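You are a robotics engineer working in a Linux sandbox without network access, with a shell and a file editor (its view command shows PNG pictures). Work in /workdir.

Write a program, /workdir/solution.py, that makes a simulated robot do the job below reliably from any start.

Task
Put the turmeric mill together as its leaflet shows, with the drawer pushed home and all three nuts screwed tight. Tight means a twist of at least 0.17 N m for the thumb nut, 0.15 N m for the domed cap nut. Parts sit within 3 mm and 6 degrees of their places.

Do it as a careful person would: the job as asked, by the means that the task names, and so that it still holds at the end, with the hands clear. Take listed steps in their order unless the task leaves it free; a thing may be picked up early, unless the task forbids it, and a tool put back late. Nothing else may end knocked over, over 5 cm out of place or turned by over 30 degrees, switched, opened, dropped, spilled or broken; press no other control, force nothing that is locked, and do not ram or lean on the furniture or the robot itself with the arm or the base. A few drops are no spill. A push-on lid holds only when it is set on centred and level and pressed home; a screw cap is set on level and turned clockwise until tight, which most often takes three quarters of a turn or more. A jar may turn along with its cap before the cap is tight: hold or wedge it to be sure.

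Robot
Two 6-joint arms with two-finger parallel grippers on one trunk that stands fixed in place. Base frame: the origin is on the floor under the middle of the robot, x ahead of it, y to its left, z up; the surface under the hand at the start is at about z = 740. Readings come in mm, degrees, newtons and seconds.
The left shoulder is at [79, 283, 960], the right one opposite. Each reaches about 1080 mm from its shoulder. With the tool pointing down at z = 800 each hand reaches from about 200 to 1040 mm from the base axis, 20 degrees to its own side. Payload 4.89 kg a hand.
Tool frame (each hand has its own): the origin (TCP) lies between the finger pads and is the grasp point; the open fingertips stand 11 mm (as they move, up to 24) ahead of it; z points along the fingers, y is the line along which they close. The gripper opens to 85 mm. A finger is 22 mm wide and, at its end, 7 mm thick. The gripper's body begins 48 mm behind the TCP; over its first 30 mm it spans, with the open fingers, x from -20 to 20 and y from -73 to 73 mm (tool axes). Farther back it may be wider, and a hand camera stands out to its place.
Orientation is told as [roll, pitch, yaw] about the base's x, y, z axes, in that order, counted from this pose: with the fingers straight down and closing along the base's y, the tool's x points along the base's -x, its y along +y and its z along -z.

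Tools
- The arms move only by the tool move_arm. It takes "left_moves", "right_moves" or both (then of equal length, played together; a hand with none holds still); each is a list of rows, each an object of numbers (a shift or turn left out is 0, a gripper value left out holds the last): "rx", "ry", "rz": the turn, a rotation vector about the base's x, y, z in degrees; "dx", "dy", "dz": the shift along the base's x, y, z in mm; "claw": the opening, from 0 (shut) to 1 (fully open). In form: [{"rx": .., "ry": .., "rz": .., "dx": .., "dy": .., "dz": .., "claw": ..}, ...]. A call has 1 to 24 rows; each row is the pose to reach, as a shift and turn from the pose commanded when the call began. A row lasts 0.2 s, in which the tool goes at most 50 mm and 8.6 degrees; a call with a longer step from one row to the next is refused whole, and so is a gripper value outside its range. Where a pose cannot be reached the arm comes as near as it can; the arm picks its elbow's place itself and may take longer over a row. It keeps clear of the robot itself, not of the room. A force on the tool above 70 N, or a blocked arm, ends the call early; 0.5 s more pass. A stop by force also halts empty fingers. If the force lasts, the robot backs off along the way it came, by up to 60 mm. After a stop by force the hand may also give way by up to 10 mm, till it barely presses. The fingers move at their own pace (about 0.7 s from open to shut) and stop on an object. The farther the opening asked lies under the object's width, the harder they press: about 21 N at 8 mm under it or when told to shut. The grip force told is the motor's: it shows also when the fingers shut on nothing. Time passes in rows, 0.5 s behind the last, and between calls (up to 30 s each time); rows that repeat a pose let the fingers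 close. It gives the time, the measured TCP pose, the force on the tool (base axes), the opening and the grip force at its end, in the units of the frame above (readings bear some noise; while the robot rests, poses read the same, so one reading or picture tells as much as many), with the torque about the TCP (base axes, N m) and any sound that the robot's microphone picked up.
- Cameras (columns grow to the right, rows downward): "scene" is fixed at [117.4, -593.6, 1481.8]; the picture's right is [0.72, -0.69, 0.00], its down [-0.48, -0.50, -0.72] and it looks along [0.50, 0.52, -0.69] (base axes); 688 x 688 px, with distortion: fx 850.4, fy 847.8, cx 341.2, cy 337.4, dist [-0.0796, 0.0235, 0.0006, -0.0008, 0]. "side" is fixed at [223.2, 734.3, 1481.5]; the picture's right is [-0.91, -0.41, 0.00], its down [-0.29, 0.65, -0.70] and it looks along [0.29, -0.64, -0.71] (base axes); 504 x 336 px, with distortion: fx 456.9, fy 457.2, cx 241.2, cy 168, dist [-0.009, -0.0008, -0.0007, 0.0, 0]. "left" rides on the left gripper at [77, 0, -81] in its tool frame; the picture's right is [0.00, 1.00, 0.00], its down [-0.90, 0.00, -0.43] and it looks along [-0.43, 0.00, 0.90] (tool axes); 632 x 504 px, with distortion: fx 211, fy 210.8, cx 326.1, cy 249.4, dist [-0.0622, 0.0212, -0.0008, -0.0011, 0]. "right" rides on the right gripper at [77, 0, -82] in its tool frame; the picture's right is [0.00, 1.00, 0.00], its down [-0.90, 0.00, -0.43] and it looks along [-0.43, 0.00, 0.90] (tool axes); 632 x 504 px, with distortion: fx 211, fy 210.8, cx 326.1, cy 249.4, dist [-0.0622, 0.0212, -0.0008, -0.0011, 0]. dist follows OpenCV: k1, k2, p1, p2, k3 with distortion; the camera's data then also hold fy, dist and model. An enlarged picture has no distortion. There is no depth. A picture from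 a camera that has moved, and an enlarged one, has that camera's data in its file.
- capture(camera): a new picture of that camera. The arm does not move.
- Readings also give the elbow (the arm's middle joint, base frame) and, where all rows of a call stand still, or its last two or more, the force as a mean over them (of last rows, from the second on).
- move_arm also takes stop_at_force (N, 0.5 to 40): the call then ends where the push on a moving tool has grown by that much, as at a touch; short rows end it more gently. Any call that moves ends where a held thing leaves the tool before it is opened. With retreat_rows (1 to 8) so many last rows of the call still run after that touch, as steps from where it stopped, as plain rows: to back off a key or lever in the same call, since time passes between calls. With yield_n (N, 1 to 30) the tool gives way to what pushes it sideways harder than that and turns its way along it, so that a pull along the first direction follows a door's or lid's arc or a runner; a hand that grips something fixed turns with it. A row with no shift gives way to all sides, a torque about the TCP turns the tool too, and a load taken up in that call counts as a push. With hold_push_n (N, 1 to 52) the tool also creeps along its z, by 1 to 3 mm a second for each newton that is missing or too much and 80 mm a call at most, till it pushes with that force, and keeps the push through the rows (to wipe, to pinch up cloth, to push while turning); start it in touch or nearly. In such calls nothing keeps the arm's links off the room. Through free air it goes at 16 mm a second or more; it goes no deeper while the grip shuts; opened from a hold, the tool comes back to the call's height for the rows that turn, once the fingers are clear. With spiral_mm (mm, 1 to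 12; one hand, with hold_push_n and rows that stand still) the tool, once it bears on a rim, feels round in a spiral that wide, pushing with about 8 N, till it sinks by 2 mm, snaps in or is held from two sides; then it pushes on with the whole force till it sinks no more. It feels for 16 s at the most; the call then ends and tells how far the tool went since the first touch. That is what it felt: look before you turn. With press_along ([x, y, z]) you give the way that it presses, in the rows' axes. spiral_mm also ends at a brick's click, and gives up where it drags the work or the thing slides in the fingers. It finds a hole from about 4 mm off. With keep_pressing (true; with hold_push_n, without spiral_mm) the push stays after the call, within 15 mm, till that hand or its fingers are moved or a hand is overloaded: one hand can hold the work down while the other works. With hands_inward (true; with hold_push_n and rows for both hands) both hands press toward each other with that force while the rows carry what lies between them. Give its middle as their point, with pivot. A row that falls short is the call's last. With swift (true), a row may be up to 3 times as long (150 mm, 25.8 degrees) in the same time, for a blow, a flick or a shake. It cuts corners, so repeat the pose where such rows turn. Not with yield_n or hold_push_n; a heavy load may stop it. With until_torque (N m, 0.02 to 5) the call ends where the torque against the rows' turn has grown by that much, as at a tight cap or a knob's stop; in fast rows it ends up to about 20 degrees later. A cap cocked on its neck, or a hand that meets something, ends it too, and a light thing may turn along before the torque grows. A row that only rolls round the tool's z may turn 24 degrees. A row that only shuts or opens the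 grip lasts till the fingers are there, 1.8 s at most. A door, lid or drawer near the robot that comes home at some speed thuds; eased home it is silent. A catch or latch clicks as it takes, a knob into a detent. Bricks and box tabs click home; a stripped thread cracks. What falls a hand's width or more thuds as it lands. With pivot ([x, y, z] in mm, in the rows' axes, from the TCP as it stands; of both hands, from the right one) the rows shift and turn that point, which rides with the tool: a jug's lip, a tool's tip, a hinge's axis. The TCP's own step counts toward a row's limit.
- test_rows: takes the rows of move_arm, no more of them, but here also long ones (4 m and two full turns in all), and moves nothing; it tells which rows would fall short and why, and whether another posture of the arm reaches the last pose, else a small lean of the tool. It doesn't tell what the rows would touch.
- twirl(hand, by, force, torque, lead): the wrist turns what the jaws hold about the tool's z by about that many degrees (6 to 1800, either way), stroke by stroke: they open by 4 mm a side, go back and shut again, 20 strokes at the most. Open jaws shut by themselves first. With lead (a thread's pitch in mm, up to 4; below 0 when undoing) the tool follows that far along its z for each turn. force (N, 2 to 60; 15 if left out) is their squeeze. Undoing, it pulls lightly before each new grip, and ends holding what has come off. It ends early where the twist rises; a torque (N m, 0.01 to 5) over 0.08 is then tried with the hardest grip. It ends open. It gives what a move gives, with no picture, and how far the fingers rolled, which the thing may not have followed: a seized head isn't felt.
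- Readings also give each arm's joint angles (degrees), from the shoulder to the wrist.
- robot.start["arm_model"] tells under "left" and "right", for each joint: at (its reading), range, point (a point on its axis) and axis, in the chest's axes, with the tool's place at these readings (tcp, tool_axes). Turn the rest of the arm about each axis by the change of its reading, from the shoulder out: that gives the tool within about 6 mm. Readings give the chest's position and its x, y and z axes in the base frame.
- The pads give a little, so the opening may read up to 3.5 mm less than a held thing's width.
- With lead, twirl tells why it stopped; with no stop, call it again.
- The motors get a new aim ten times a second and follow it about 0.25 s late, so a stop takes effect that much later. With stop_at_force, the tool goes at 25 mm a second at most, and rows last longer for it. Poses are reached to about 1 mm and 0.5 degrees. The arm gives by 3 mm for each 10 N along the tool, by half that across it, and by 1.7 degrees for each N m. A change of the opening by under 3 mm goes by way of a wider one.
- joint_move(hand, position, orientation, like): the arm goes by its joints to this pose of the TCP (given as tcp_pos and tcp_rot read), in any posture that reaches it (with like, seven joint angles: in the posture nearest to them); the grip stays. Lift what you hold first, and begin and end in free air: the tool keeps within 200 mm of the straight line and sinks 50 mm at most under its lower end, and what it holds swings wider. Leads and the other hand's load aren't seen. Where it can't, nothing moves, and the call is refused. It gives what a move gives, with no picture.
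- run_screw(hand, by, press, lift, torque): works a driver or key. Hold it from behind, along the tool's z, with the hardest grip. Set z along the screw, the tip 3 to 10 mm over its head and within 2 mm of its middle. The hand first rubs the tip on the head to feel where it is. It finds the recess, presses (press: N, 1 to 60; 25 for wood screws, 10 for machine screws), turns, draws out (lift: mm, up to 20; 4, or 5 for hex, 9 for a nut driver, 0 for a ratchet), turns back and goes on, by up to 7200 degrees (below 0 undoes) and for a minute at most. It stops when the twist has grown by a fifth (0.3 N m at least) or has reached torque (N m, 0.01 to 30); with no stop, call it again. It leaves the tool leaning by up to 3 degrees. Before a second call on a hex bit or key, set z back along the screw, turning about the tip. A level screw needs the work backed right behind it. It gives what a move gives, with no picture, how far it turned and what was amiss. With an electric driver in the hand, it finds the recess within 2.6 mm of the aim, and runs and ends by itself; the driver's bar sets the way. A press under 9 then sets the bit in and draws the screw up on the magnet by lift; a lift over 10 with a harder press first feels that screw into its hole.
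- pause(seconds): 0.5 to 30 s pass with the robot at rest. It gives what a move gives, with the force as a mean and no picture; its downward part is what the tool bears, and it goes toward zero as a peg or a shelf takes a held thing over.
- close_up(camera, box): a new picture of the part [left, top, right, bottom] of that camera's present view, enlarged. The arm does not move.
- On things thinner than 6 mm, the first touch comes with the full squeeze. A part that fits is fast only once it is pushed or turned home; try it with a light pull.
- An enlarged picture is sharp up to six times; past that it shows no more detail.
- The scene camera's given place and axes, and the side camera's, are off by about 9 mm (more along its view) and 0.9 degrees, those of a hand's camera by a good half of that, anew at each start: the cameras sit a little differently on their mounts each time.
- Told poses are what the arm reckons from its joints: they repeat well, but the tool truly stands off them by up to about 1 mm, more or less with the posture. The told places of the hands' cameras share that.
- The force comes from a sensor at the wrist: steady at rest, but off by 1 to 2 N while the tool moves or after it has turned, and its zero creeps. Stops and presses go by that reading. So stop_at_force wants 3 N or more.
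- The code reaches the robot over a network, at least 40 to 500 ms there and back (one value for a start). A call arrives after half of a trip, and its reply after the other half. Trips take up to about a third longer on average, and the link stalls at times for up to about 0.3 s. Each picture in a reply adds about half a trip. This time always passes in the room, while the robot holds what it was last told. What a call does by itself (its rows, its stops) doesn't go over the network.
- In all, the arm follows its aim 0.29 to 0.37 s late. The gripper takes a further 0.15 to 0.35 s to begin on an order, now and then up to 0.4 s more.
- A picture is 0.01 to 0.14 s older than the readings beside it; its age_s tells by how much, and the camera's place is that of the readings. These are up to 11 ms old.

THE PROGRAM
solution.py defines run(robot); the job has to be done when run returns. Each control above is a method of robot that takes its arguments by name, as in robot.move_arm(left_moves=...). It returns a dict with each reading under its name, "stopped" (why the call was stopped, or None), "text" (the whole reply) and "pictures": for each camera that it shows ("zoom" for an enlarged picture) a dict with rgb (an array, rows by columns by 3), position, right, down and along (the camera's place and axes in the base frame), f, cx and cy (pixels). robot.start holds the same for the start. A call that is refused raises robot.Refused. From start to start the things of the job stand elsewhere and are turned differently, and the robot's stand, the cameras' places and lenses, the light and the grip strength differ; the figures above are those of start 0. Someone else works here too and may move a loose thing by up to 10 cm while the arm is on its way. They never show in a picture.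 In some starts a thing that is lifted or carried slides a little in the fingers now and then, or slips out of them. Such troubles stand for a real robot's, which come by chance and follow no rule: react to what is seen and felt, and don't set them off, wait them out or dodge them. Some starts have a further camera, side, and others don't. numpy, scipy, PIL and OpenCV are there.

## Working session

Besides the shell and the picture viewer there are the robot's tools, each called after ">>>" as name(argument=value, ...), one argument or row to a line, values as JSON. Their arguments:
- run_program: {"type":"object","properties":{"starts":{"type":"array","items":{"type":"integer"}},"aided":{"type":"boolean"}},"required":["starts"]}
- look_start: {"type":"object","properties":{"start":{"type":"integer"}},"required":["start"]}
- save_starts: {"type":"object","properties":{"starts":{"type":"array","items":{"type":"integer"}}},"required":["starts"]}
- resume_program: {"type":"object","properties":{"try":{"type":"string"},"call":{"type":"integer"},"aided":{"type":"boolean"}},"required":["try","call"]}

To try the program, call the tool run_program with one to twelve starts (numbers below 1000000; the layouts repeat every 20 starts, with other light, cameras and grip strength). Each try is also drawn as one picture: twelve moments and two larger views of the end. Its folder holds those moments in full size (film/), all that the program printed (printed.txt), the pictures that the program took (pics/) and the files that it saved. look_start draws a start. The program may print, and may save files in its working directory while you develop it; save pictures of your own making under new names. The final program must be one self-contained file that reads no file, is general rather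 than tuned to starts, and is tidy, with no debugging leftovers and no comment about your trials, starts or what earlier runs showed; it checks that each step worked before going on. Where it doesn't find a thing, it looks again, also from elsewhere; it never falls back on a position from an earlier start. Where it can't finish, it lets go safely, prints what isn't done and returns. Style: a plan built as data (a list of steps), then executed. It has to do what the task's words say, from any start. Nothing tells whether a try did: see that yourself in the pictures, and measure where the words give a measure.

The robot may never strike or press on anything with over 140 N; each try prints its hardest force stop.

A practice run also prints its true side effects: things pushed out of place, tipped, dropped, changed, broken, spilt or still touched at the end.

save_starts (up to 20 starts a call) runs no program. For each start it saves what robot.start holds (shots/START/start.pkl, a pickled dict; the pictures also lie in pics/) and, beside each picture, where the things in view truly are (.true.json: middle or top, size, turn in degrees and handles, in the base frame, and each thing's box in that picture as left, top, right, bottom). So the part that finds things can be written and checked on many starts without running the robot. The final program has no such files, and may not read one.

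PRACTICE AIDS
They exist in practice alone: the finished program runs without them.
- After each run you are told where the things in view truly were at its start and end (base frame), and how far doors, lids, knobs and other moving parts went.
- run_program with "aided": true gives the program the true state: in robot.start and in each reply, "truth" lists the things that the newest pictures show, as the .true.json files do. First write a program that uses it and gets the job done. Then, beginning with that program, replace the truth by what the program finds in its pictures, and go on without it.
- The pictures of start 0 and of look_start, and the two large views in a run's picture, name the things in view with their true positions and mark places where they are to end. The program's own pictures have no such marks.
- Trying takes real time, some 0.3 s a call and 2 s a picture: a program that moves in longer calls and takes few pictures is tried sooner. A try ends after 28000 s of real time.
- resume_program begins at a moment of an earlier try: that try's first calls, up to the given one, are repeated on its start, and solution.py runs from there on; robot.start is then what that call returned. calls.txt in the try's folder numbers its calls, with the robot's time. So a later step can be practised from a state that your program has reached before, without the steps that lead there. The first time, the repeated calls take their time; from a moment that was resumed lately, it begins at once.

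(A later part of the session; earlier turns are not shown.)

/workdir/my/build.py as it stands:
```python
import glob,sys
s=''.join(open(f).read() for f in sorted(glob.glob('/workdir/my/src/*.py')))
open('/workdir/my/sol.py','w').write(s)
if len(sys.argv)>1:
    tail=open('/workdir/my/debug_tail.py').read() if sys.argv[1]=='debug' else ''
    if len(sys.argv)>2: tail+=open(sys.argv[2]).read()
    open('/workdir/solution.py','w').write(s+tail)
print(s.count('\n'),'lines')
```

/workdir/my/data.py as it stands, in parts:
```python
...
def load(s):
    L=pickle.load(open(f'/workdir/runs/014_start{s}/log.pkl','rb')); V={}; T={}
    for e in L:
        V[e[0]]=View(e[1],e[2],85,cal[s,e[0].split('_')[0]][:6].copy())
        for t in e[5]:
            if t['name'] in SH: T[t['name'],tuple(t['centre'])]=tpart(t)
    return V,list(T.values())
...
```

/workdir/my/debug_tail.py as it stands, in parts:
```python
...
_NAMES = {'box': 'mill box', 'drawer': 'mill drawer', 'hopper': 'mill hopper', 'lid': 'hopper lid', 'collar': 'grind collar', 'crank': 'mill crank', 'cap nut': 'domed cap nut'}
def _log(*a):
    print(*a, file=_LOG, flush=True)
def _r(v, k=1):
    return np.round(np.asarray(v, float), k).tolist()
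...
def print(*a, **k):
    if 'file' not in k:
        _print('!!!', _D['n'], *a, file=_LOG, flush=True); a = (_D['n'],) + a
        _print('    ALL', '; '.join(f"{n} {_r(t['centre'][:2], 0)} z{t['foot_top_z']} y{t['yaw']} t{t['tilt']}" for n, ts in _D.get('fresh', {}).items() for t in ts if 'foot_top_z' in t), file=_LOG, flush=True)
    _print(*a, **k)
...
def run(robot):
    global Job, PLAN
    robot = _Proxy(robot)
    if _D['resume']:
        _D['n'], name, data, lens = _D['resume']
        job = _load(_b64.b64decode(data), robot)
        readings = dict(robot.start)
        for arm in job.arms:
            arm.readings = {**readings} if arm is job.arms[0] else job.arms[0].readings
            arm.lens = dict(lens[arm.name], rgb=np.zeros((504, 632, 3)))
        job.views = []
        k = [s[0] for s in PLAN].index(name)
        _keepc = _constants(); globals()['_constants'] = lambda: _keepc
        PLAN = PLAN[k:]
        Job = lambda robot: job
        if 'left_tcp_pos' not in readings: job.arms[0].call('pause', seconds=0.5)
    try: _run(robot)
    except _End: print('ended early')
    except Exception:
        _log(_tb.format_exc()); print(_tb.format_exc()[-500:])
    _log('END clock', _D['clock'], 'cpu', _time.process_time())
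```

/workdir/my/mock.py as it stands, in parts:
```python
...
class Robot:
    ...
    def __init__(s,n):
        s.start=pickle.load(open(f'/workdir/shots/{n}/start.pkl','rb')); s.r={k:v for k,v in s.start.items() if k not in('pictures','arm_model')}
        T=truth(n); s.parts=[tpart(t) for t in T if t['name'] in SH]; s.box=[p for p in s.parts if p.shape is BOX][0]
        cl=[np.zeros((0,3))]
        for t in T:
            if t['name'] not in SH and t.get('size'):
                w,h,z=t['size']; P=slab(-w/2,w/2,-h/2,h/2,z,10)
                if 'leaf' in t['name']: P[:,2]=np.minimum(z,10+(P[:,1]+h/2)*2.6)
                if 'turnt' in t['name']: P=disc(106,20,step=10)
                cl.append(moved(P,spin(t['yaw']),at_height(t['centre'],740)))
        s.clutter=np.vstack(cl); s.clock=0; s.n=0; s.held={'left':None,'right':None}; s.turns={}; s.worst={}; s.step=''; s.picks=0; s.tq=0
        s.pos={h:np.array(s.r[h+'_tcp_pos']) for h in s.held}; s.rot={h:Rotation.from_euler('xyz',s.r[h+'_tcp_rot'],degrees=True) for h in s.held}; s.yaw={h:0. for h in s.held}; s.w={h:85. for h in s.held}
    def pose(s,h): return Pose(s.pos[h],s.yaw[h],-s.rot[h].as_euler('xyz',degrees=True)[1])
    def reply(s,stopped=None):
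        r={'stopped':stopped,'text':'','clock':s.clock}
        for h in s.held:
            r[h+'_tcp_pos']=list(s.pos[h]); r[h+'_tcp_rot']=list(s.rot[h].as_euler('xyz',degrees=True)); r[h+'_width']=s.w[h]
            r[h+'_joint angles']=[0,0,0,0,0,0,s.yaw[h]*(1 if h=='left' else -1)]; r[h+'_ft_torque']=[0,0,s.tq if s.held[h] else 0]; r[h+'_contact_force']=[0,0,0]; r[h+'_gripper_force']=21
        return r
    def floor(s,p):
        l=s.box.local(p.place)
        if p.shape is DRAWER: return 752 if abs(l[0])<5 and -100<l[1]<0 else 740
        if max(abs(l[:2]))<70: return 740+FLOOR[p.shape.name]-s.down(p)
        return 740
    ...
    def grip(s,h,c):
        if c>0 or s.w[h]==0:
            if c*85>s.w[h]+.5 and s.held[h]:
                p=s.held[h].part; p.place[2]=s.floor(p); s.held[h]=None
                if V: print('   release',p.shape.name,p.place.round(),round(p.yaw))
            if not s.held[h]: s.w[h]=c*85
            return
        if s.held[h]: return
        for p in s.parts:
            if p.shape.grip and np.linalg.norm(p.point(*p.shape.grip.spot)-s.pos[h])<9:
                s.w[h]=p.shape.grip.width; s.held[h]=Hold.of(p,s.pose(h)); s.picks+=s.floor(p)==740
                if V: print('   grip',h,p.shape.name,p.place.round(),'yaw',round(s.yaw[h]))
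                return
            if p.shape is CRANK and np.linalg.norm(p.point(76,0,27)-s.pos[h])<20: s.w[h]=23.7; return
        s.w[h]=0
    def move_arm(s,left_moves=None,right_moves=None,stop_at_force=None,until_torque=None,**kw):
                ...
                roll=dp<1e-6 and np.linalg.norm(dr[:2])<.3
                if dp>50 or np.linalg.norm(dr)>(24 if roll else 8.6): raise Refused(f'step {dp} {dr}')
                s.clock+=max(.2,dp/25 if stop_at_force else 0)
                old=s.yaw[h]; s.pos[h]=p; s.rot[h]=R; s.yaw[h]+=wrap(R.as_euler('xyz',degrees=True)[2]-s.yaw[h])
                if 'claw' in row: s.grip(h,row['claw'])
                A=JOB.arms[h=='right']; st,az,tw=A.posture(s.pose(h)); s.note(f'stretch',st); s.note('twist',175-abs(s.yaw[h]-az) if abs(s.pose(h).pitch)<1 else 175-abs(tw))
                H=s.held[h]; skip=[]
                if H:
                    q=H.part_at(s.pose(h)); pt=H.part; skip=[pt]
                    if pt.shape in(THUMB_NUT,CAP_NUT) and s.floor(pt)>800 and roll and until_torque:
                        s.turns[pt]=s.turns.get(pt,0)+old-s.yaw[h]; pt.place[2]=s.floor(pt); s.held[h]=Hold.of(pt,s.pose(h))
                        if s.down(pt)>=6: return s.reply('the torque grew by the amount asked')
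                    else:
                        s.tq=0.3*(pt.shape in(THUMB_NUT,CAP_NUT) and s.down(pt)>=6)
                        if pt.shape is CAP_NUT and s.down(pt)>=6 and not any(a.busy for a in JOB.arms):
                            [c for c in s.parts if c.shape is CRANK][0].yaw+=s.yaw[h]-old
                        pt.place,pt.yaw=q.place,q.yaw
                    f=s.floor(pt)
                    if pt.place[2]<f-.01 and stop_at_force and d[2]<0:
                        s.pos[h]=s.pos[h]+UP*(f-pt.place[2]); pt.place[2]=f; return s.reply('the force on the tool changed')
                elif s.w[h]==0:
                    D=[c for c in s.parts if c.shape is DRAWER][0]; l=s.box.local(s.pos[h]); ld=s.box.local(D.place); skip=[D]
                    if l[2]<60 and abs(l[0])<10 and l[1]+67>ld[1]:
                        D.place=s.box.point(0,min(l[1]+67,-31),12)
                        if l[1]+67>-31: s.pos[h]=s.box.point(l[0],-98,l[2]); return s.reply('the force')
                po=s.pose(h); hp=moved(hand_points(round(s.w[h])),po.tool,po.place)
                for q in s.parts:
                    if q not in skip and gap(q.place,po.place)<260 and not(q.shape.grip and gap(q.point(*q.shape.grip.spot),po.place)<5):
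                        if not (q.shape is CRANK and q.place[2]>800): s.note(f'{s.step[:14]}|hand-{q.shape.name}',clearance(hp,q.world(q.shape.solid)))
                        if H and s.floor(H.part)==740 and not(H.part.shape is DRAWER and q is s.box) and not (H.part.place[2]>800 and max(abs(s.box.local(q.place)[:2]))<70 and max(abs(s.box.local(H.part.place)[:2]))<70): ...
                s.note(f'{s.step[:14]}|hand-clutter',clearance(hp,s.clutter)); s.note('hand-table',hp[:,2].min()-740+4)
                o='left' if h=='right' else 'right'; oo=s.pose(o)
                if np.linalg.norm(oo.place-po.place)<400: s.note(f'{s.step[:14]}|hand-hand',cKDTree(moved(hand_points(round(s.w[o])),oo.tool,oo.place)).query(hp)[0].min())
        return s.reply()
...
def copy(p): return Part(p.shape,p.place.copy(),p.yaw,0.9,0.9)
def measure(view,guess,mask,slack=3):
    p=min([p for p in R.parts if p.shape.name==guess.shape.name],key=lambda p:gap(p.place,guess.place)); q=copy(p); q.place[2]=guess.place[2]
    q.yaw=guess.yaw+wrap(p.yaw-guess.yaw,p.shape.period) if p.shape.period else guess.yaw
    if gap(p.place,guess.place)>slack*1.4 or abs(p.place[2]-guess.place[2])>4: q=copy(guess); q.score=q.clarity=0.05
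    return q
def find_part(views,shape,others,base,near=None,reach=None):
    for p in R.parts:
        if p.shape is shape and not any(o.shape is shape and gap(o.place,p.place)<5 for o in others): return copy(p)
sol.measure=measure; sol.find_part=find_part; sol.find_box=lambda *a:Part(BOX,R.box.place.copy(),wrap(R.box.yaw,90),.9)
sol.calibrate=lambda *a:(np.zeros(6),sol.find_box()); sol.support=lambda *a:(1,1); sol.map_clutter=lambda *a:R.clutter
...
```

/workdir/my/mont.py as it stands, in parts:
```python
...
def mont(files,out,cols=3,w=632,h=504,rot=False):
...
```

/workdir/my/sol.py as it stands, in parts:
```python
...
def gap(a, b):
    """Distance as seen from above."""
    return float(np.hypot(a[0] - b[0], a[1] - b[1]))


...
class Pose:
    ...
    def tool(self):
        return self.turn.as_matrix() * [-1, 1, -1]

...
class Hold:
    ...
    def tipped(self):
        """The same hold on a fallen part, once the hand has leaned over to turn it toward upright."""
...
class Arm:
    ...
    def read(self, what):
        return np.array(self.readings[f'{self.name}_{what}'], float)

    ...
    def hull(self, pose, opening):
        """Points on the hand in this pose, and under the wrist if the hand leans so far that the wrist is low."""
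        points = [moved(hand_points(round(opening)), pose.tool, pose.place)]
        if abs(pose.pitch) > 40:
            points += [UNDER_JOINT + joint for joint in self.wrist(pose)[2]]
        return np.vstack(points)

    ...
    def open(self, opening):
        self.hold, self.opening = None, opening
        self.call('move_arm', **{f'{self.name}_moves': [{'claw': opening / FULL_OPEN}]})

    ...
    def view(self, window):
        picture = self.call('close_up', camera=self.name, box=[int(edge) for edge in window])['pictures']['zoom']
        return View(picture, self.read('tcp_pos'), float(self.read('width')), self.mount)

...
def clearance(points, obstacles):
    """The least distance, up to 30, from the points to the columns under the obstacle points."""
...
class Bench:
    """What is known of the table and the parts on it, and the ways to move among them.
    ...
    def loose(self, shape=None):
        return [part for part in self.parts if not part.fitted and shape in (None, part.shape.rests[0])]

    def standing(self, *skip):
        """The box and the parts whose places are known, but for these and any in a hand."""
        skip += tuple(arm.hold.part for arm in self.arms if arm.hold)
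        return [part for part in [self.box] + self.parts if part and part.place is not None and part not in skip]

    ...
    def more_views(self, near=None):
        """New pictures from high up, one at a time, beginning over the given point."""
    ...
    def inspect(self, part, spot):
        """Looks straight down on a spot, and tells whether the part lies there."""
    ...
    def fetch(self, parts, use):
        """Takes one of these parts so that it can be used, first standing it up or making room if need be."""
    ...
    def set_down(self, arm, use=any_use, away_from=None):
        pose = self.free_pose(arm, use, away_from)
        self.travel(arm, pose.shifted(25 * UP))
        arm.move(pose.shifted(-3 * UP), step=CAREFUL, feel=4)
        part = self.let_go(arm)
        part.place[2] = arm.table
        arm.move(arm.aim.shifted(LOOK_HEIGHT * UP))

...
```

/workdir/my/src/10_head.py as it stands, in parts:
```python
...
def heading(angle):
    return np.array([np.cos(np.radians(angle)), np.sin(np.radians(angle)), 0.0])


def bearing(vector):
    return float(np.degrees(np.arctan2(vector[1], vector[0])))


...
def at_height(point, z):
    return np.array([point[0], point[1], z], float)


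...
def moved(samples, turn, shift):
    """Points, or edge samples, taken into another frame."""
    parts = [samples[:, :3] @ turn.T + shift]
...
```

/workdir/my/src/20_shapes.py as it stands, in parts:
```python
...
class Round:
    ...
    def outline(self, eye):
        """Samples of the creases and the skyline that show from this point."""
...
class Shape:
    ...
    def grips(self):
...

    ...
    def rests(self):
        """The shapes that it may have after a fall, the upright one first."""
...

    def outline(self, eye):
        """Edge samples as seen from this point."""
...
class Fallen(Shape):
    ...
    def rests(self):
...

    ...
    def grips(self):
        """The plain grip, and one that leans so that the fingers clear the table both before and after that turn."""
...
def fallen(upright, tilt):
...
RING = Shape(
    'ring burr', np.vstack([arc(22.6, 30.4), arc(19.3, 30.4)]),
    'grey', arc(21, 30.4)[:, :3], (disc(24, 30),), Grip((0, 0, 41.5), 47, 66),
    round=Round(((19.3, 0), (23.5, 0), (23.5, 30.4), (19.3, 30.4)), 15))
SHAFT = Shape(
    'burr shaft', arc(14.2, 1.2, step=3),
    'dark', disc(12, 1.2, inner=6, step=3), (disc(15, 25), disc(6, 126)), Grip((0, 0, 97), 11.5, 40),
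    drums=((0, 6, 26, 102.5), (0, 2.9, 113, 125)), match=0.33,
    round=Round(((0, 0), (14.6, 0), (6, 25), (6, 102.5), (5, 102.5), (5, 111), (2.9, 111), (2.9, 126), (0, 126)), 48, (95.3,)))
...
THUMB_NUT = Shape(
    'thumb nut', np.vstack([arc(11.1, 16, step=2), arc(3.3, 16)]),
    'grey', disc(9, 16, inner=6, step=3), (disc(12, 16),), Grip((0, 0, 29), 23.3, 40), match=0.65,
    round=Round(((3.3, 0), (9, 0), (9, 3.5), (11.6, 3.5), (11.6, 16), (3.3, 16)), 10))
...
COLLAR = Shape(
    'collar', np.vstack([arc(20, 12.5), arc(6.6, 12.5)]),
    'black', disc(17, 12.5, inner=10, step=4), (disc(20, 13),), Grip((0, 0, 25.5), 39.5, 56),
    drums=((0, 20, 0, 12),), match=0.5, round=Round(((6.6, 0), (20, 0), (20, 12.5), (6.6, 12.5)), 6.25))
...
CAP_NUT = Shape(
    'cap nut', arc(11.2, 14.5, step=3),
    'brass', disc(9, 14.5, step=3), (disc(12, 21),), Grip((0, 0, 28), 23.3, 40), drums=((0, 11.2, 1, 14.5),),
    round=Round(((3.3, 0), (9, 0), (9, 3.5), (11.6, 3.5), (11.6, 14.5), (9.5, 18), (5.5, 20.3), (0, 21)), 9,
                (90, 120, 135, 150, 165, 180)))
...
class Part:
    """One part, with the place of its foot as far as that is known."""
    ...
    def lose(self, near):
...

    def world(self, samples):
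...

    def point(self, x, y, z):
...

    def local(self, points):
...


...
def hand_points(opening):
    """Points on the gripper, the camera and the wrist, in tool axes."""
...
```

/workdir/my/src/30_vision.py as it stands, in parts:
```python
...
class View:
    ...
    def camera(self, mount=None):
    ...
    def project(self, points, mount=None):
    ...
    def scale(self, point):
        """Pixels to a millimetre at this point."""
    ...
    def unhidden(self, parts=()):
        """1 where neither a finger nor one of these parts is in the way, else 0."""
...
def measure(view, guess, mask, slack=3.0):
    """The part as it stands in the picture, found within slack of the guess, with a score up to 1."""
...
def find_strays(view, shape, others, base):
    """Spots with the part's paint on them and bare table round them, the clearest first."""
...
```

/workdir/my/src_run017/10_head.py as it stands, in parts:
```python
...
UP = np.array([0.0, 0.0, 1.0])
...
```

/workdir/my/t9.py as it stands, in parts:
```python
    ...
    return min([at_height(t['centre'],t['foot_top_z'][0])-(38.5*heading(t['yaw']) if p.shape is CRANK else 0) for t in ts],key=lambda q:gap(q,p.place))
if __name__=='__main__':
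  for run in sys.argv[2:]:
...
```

View /workdir/my/a.jpg

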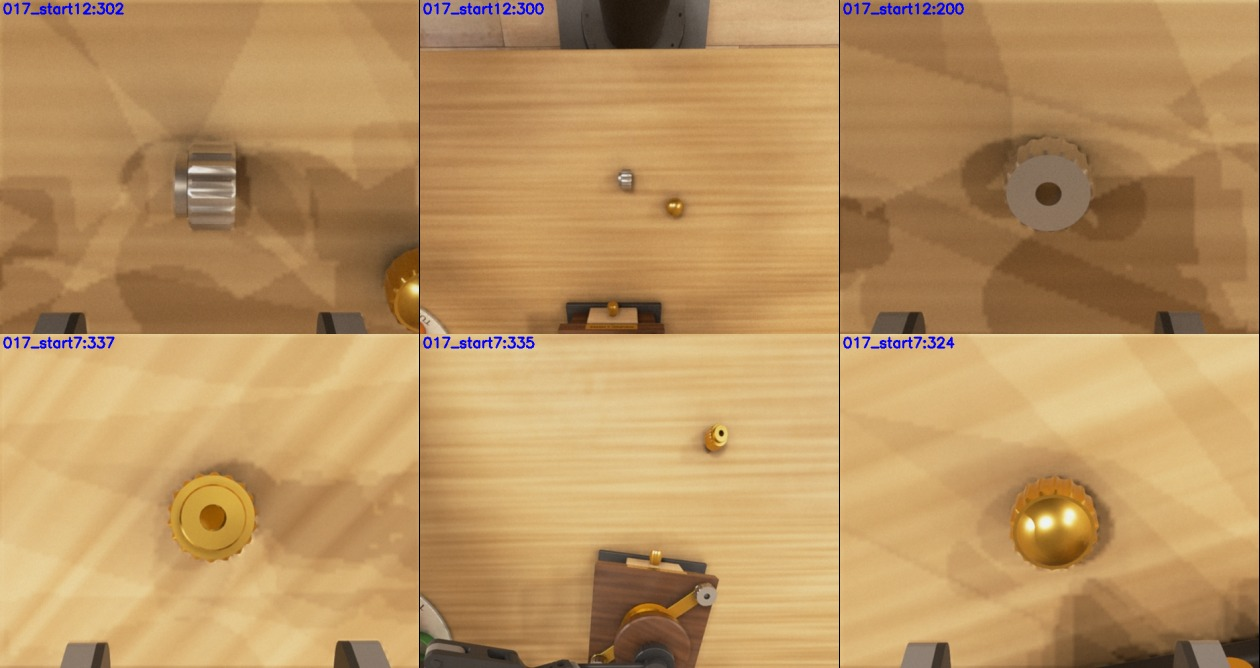

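```bash
cd /workdir/my; cat > t13.py <<'EOF'
import sys,time; from sol import *; import rd; from mont import mont
def draw(v,p,txt=''):
    im=v.rgb[:,:,::-1].copy(); o=p.world(p.shape.outline(p.local(v.camera()[0])))
    for q in v.project(o): cv2.circle(im,tuple(np.round(q*8).astype(int)),8,(255,0,0),-1,cv2.LINE_AA,3)
    c=v.project(p.place[None]+10*UP)[0]; h=int(max(p.shape.radius*1.5,22)*v.scale(p.place)); 
    im=cv2.getRectSubPix(im,(int(2*h*1.25),2*h),tuple(map(float,c))); im=cv2.resize(im,(315,252)); cv2.putText(im,txt,(3,16),0,0.5,(0,0,255),1); return im
if __name__=='__main__':
  for s in (THUMB_NUT,CAP_NUT,RING,COLLAR,SHAFT):
    for r in s.rests[1:]: print(r.name,r.tilt,r.next_tilt,np.round(r.grips[1].spot,1),r.grips[1].pitch,np.round(r.grip.spot,1),len(r.solid),len(r.painted),len(r.edges),round(r.radius))
  L=[]
  for run,c,sh in (('017_start12',302,THUMB_NUT),('017_start12',200,THUMB_NUT),('017_start7',337,CAP_NUT),('017_start7',324,CAP_NUT)):
    v=rd.view(run,c); near=v.guesses[0][1]; mask=v.unhidden(); t=time.time(); F=[]
    for rest in sh.rests:
        G=[]
        for yaw in range(0,360,30) if rest.tilt else [0]:
            G.append(measure(v,Part(rest,near,yaw),mask,6))
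        F.append(max(G,key=lambda p:p.score))
    print(run,c,[(p.shape.tilt,round(p.score,2),round(p.clarity,2),round(p.yaw)) for p in F],time.time()-t)
    L+=[draw(v,p,f'{p.shape.tilt} {p.score:.2f}') for p in sorted(F,key=lambda p:-p.score)[:2]]
  mont(L,'a.jpg',4,315,252)
EOF
python3 t13.py
```

```text
thumb nut 90 0 [ 9.8  0.  28.7] 30.0 [ 0.   0.  27.9] 256 32 84 13
thumb nut 180 90 [ 8.4  0.  28.7] 30.0 [ 0.  0. 27.] 256 44 141 12
cap nut 90 0 [10.8  0.  28.7] 30.0 [ 0.   0.  27.9] 352 46 83 13
cap nut 120 90 [ 0.1  0.  28.1] 10.0 [ 0.   0.  29.1] 352 40 155 13
cap nut 135 90 [ 3.3  0.  28.5] 15.0 [ 0.   0.  29.5] 352 42 159 13
cap nut 150 90 [ 5.   0.  28.8] 20.0 [ 0.  0. 29.] 352 44 166 13
cap nut 165 90 [ 6.8  0.  28.9] 25.0 [ 0.   0.  28.8] 352 44 164 13
cap nut 180 90 [ 8.4  0.  28.7] 30.0 [ 0.   0.  28.5] 352 44 141 12
ring burr 90 0 [ 3.5  0.  29.9] 30.0 [ 0.   0.  37.3] 396 50 128 28
ring burr 180 90 [-1.5  0.  26.5] 30.0 [ 0.   0.  29.3] 396 50 179 24
collar 90 0 [12.8  0.  28. ] 30.0 [ 0.   0.  34.9] 242 32 96 21
collar 180 90 [ 4.2  0.  27.5] 30.0 [ 0.   0.  25.5] 242 31 112 20
burr shaft 95.3 0.0 [ 2.9  0.  28.9] 31.766666666666666 [ 0.   0.  27.7] 707 58 236 78
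017_start12 302 [(0.0, np.float64(0.51), np.float64(0.51), 0), (90, np.float64(0.61), np.float64(0.77), 91), (180, np.float64(0.46), np.float64(0.46), 76)] 1.365612506866455
017_start12 200 [(0.0, np.float64(0.92), np.float64(0.92), 0), (90, np.float64(0.5), np.float64(0.5), 262), (180, np.float64(0.55), np.float64(0.55), 132)] 1.3559882640838623
017_start7 337 [(0.0, np.float64(0.77), np.float64(0.77), 0), (90, np.float64(0.69), np.float64(0.69), 80), (120, np.float64(0.6), np.float64(0.6), 280), (135, np.float64(0.69), np.float64(0.69), 318), (150, np.float64(0.92), np.float64(0.92), 311), (165, np.float64(0.85), np.float64(0.85), 312), (180, np.float64(0.68), np.float64(0.68), 199)] 4.342074394226074
017_start7 324 [(0.0, np.float64(0.85), np.float64(0.85), 0), (90, np.float64(0.81), np.float64(0.81), 238), (120, np.float64(0.66), np.float64(0.66), -9), (135, np.float64(0.6), np.float64(0.6), 305), (150, np.float64(0.63), np.float64(0.63), 343), (165, np.float64(0.66), np.float64(0.66), 6), (180, np.float64(0.64), np.float64(0.64), 112)] 4.576637268066406
```

View /workdir/my/a.jpg

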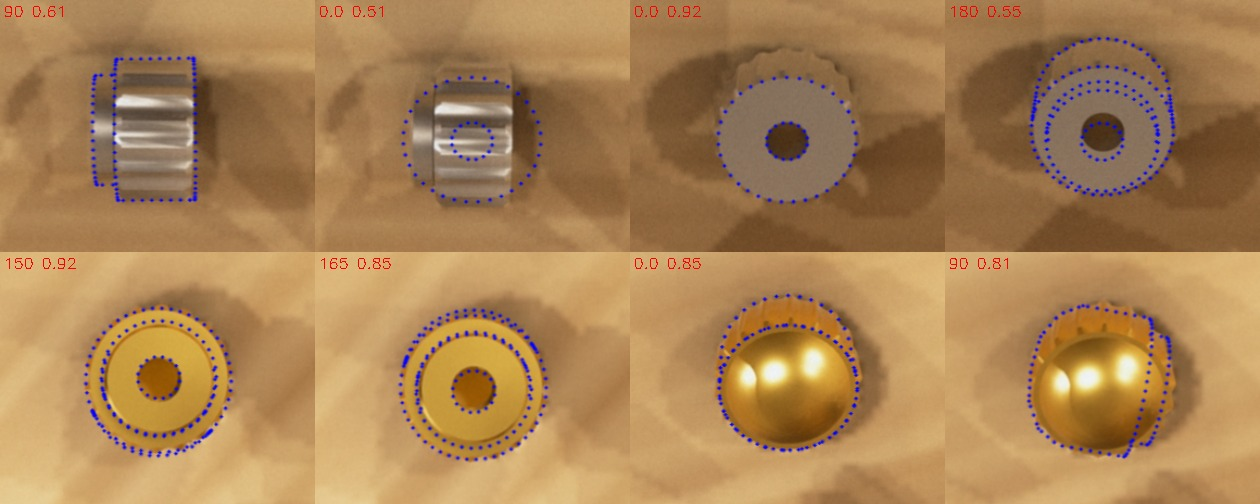

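```bash
cd /workdir/my; cat > x_cycle.py <<'EOF'

_real_resting = find_resting
def find_resting(view, shape, near, others):
    real = _real_resting(view, shape, near, others)
    exp = _D.get('expect')
    ts = _D['fresh'].get(_NAMES.get(shape.name, shape.name), [])
    t = min(ts, key=lambda t: gap(t['centre'], near), default=None)
    _log('   RESTING', view.number, shape.name, 'expected', exp and (exp.shape.tilt, round(exp.yaw)), 'real', real and (real.shape.tilt, round(real.yaw), round(real.score, 2)), 'truth', t and (t['tilt'], t['centre'], t['yaw']))
    if exp is None or t is None: return real
    want = min(exp.shape.tilt, 360 - exp.shape.tilt)
    if abs(t['tilt'] - want) > 8: return real
    place = at_height(t['centre'], near[2]) - (15 * heading(exp.yaw) if shape.name == 'burr shaft' and want else 0)
    return measure(view, Part(exp.shape, place, exp.yaw), view.unhidden(), 4.0)
_tip = Bench.tip_over
def _tip_over(self, arm, use):
    part, hold = arm.hold.part, arm.hold.tipped()
    part.shape, arm.hold = hold.part.shape, replace(hold, part=part)
    self.set_down(arm, can_tip if part.shape.tilt else use)
    if part.shape.name == 'burr shaft' and part.shape.tilt == 270:
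        part.shape, part.yaw = SHAFT.rests[1], part.yaw + 180
    _D['expect'] = Part(part.shape, part.place, part.yaw)
    part.lose(part.place)
    if part.shape.tilt:
        a, view = next(self.more_views(part.last + np.array([60, 70, 0])))
        _log('   STRAYS', view.number, [_r(s - part.last, 0) for s in islice(find_strays(view, part.shape, self.standing(), a.table), 4)])
    self.inspect(part, part.last)
    _D['expect'] = None
Bench.tip_over = _tip_over
for _s in (THUMB_NUT, CAP_NUT, RING, COLLAR, SHAFT):
    for _t in (360, 270, 180, 90, 95.3):
        object.__setattr__(fallen(_s, _t), 'match', 0.15)
def _cycle(job, k):
    key = int(job.arms[0].robot.start['left_tcp_pos'][0] * 10) + k
    shape = (THUMB_NUT, CAP_NUT, RING, COLLAR, SHAFT)[key % 5]
    part = job.loose(shape)[0]
    if _D.setdefault('begun', {}).get(k) is None:
        _D['begun'][k] = 1
        part.shape, part.yaw = fallen(shape, 360), 90 if part.place[1] < 0 else -90
    arm = job.fetch([part], any_use)
    job.set_down(arm)
    print('cycled', shape.name)
TRIES = 3
PLAN = PLAN[:4] + [('cycle a', _cycle, 0), ('cycle b', _cycle, 1)]
EOF
python3 build.py debug x_cycle.py; python3 -c "
import pickle
for n in range(20):
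    s=pickle.load(open(f'../shots/{n}/start.pkl','rb')); print(n,int(s['left_tcp_pos'][0]*10)%5,end=' | ')
"; cat mock_extra.py | head -30
```

```text
1823 lines
0 4 | 1 0 | 2 1 | 3 2 | 4 2 | 5 3 | 6 4 | 7 2 | 8 1 | 9 4 | 10 1 | 11 3 | 12 2 | 13 3 | 14 1 | 15 3 | 16 0 | 17 2 | 18 1 | 19 1 | import os
if os.environ.get('G'):
    _bg=Bench.best_grasp
    def bg(s,p,u):
        g=_bg(s,p,u); print('    best_grasp',p.shape.name,p.place.round(),round(p.yaw),g and (g.arm.name,g.turn,round(g.room,1))); return g
    Bench.best_grasp=bg
sol.peaks=lambda v,sh,*a:iter([copy([p for p in R.parts if p.shape.name==sh.name][0])])
```

```bash
cd /workdir/my; python3 - <<'EOF'
s=open('mock.py').read()
s=s.replace("""                p=s.held[h].part; p.place[2]=s.floor(p); s.held[h]=None
""","""                p=s.held[h].part; p.place[2]=s.floor(p); s.held[h]=None
""")
s=s.replace("""            if p.shape.grip and np.linalg.norm(p.point(*p.shape.grip.spot)-s.pos[h])<9:
                s.w[h]""","""            if p.shape.grip and min(np.linalg.norm(p.point(*g.spot)-s.pos[h]) for g in p.shape.grips)<9:
                s.carried=0
                s.w[h]""")
s=s.replace("""                if H:
                    q=H.part_at""","""                if H and H.part.shape.tilt and s.pose(h).pitch<H.pitch-10:
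                    T=H.tipped(); H.part.shape=T.part.shape; H=s.held[h]=replace(T,part=H.part)
                if H and not roll: s.carried+=dp
                if H and H.part.shape.name in s.drops and s.carried>s.drops[H.part.shape.name]:
                    pt=H.part; del s.drops[pt.shape.name]; pt.shape=s.rng.choice(pt.shape.rests[1:] or pt.shape.rests); pt.yaw=s.rng.uniform(-180,180)
                    ob=np.vstack([s.clutter]+[q.world(q.shape.solid) for q in s.parts if q is not pt])
                    for k in range(500):
                        pt.place=at_height(s.pos[h]+s.rng.normal(size=3)*60,740)
                        if clearance(pt.world(pt.shape.solid*[1,1,0]),ob)>3 and pt.place[0]>250: break
                    print('   drop',pt.shape.name,pt.shape.tilt,pt.place.round(),round(pt.yaw))
                    s.held[h]=None; s.w[h]=0; return s.reply('the held thing left the tool')
                if H:
                    q=H.part_at""")
s=s.replace("s.picks=0; s.tq=0","s.picks=0; s.tq=0; s.carried=0; s.rng=np.random.default_rng(n+int(os.environ.get('SEED',0))); s.drops={k:s.rng.uniform(20,250) for k in os.environ.get('DROP','').split(',')}")
s=s.replace("import sys,","import os,sys,")
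s=s.replace("hp=moved(hand_points(round(s.w[h])),po.tool,po.place)","hp=A.hull(po,s.w[h])")
s=s.replace("if pt.place[2]<f-.01 and stop_at_force and d[2]<0:","f+=2*(abs(H.pitch)>35)\n                    if pt.place[2]<f-.01 and stop_at_force and d[2]<0:")
s=s.replace("not(q.shape.grip and gap(q.point(*q.shape.grip.spot),po.place)<5)","not(q.shape.grip and (gap(q.point(*q.shape.grip.spot),po.place)<5 or abs(po.pitch)>5 and gap(q.place,po.place)<30))")
s=s.replace("    if gap(p.place,guess.place)>slack*1.4 or","    if p.shape.tilt!=guess.shape.tilt or gap(p.place,guess.place)>slack*1.4 or")
s=s.replace("if p.shape is shape and not any(o.shape is shape and","if p.shape is shape and inview(views,p) and not any(o.shape is shape and")
s=s.replace("sol.measure=measure;","""def inview(views,p): return len(views)>1 or gap(views[0].camera()[0]+50*heading(bearing(-views[0].tool[:,0])),p.place)<230
def unknown(shape,others): return [p for p in R.parts if p.shape.name==shape.name and not any(o.shape.name==shape.name and gap(o.place,p.place)<5 for o in others)]
sol.find_strays=lambda view,shape,others,base:[p.place+[4,3,0] for p in unknown(shape,others) if inview([view],p)]
sol.find_resting=lambda view,shape,near,others,*a:next((copy(p) for p in unknown(shape,others) if gap(p.place,near)<20),None)
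sol.measure=measure;""")
open('mock.py','w').write(s)
EOF
(python3 mock.py 0 1 2 3 > o1 2>&1 &  DROP='thumb nut,cap nut,burr shaft,ring burr,collar' python3 mock.py 4 5 6 > o2 2>&1; wait); cut -c1-330 o1 o2
```

```text
== 0 The mill is put together.
   clock 654 calls 344 picks 11 cpu 9 {'screw the firs|hand-hopper': (3.5, 154), 'screw the seco|hand-hopper': (3.5, 223), 'put the crank |hand-collar': (3.9, 272)}
== 1 The mill is put together.
   clock 665 calls 345 picks 11 cpu 10 {'set the ring b|hand-box': (3.8, 62), 'screw the firs|hand-hopper': (3.5, 153), 'screw the seco|hand-hopper': (3.5, 224), 'put the crank |hand-collar': (3.6, 278)}
== 2 The mill is put together.
   clock 675 calls 346 picks 11 cpu 9 {'screw the firs|hand-hopper': (3.5, 155), 'screw the seco|hand-hopper': (3.5, 224)}
== 3 The mill is put together.
   clock 689 calls 355 picks 12 cpu 10 {'screw the firs|hand-hopper': (3.5, 155), 'screw the seco|hand-hopper': (3.5, 224), 'put the crank |hand-collar': (3.7, 288)}
== 4    drop ring burr 90 [712.  93. 740.] 109
Could not set the ring burr in: the ring burr has slipped out of the fingers.
   drop burr shaft 95.3 [536. -52. 740.] 145
Could not stand the burr shaft in it: the burr shaft has slipped out of the fingers.
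   drop thumb nut 90 [594.  69. 740.] 158
Could not screw the first thumb nut tight: the thumb nut has slipped out of the fingers.
   drop collar 90 [712. 290. 740.] -119
Could not put the collar on: the collar has slipped out of the fingers.
   drop cap nut 135 [ 653. -181.  740.] -42
Could not screw the cap nut tight: the cap nut has slipped out of the fingers.
The mill is put together.
   clock 936 calls 493 picks 23 cpu 17 {'hand-table': (np.float64(2.7), 410), 'screw the firs|hand-box': (0.4, 178), 'screw the firs|hand-hopper': (3.5, 243), 'screw the seco|hand-hopper': (3.5, 312), 'put the crank |hand-collar': (3.9, 384)}
== 5    drop ring burr 90 [602. 492. 740.] -33
Could not set the ring burr in: the ring burr has slipped out of the fingers.
   drop burr shaft 95.3 [768. 110. 740.] 55
Could not stand the burr shaft in it: the burr shaft has slipped out of the fingers.
   drop thumb nut 90 [ 502. -156.  740.] -3
Could not screw the first thumb nut tight: the thumb nut has slipped out of the fingers.
   drop collar 180 [722. 386. 740.] 137
Could not put the collar on: the collar has slipped out of the fingers.
   drop cap nut 120 [ 776. -124.  740.] -98
Could not screw the cap nut tight: the cap nut has slipped out of the fingers.
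The mill is put together.
   clock 937 calls 486 picks 23 cpu 14 {'hand-table': (np.float64(2.7), 405), 'set the ring b|hand-box': (3.8, 85), 'screw the firs|hand-hopper': (3.5, 227), 'screw the seco|hand-hopper': (3.5, 296)}
== 6    drop ring burr 90 [596. 257. 740.] 63
Could not set the ring burr in: the ring burr has slipped out of the fingers.
   drop burr shaft 95.3 [784. 147. 740.] -161
Could not stand the burr shaft in it: the burr shaft has slipped out of the fingers.
   drop thumb nut 180 [ 462. -178.  740.] 118
Could not screw the first thumb nut tight: the thumb nut has slipped out of the fingers.
   drop collar 180 [805. -24. 740.] -24
Could not put the collar on: the collar has slipped out of the fingers.
   drop cap nut 180 [ 307. -235.  740.] -178
Could not screw the cap nut tight: the cap nut has slipped out of the fingers.
Could not screw the cap nut tight: the cap nut is out of reach.
Could not screw the cap nut tight: the cap nut is out of reach.
Could not screw the cap nut tight: the cap nut is out of reach.
Could not screw the cap nut tight: the cap nut is out of reach.
Not done: screw the cap nut tight; point the crank as the leaflet shows.
   clock 814 calls 449 picks 23 cpu 15 {'set the ring b|hand-box': (3.8, 96), 'screw the firs|hand-hopper': (3.5, 246), 'screw the seco|hand-hopper': (3.5, 317), 'put the crank |hand-collar': (3.5, 423)}
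```

```bash
cd /workdir/my; python3 build.py debug x_cycle.py
```

```text
1823 lines
```

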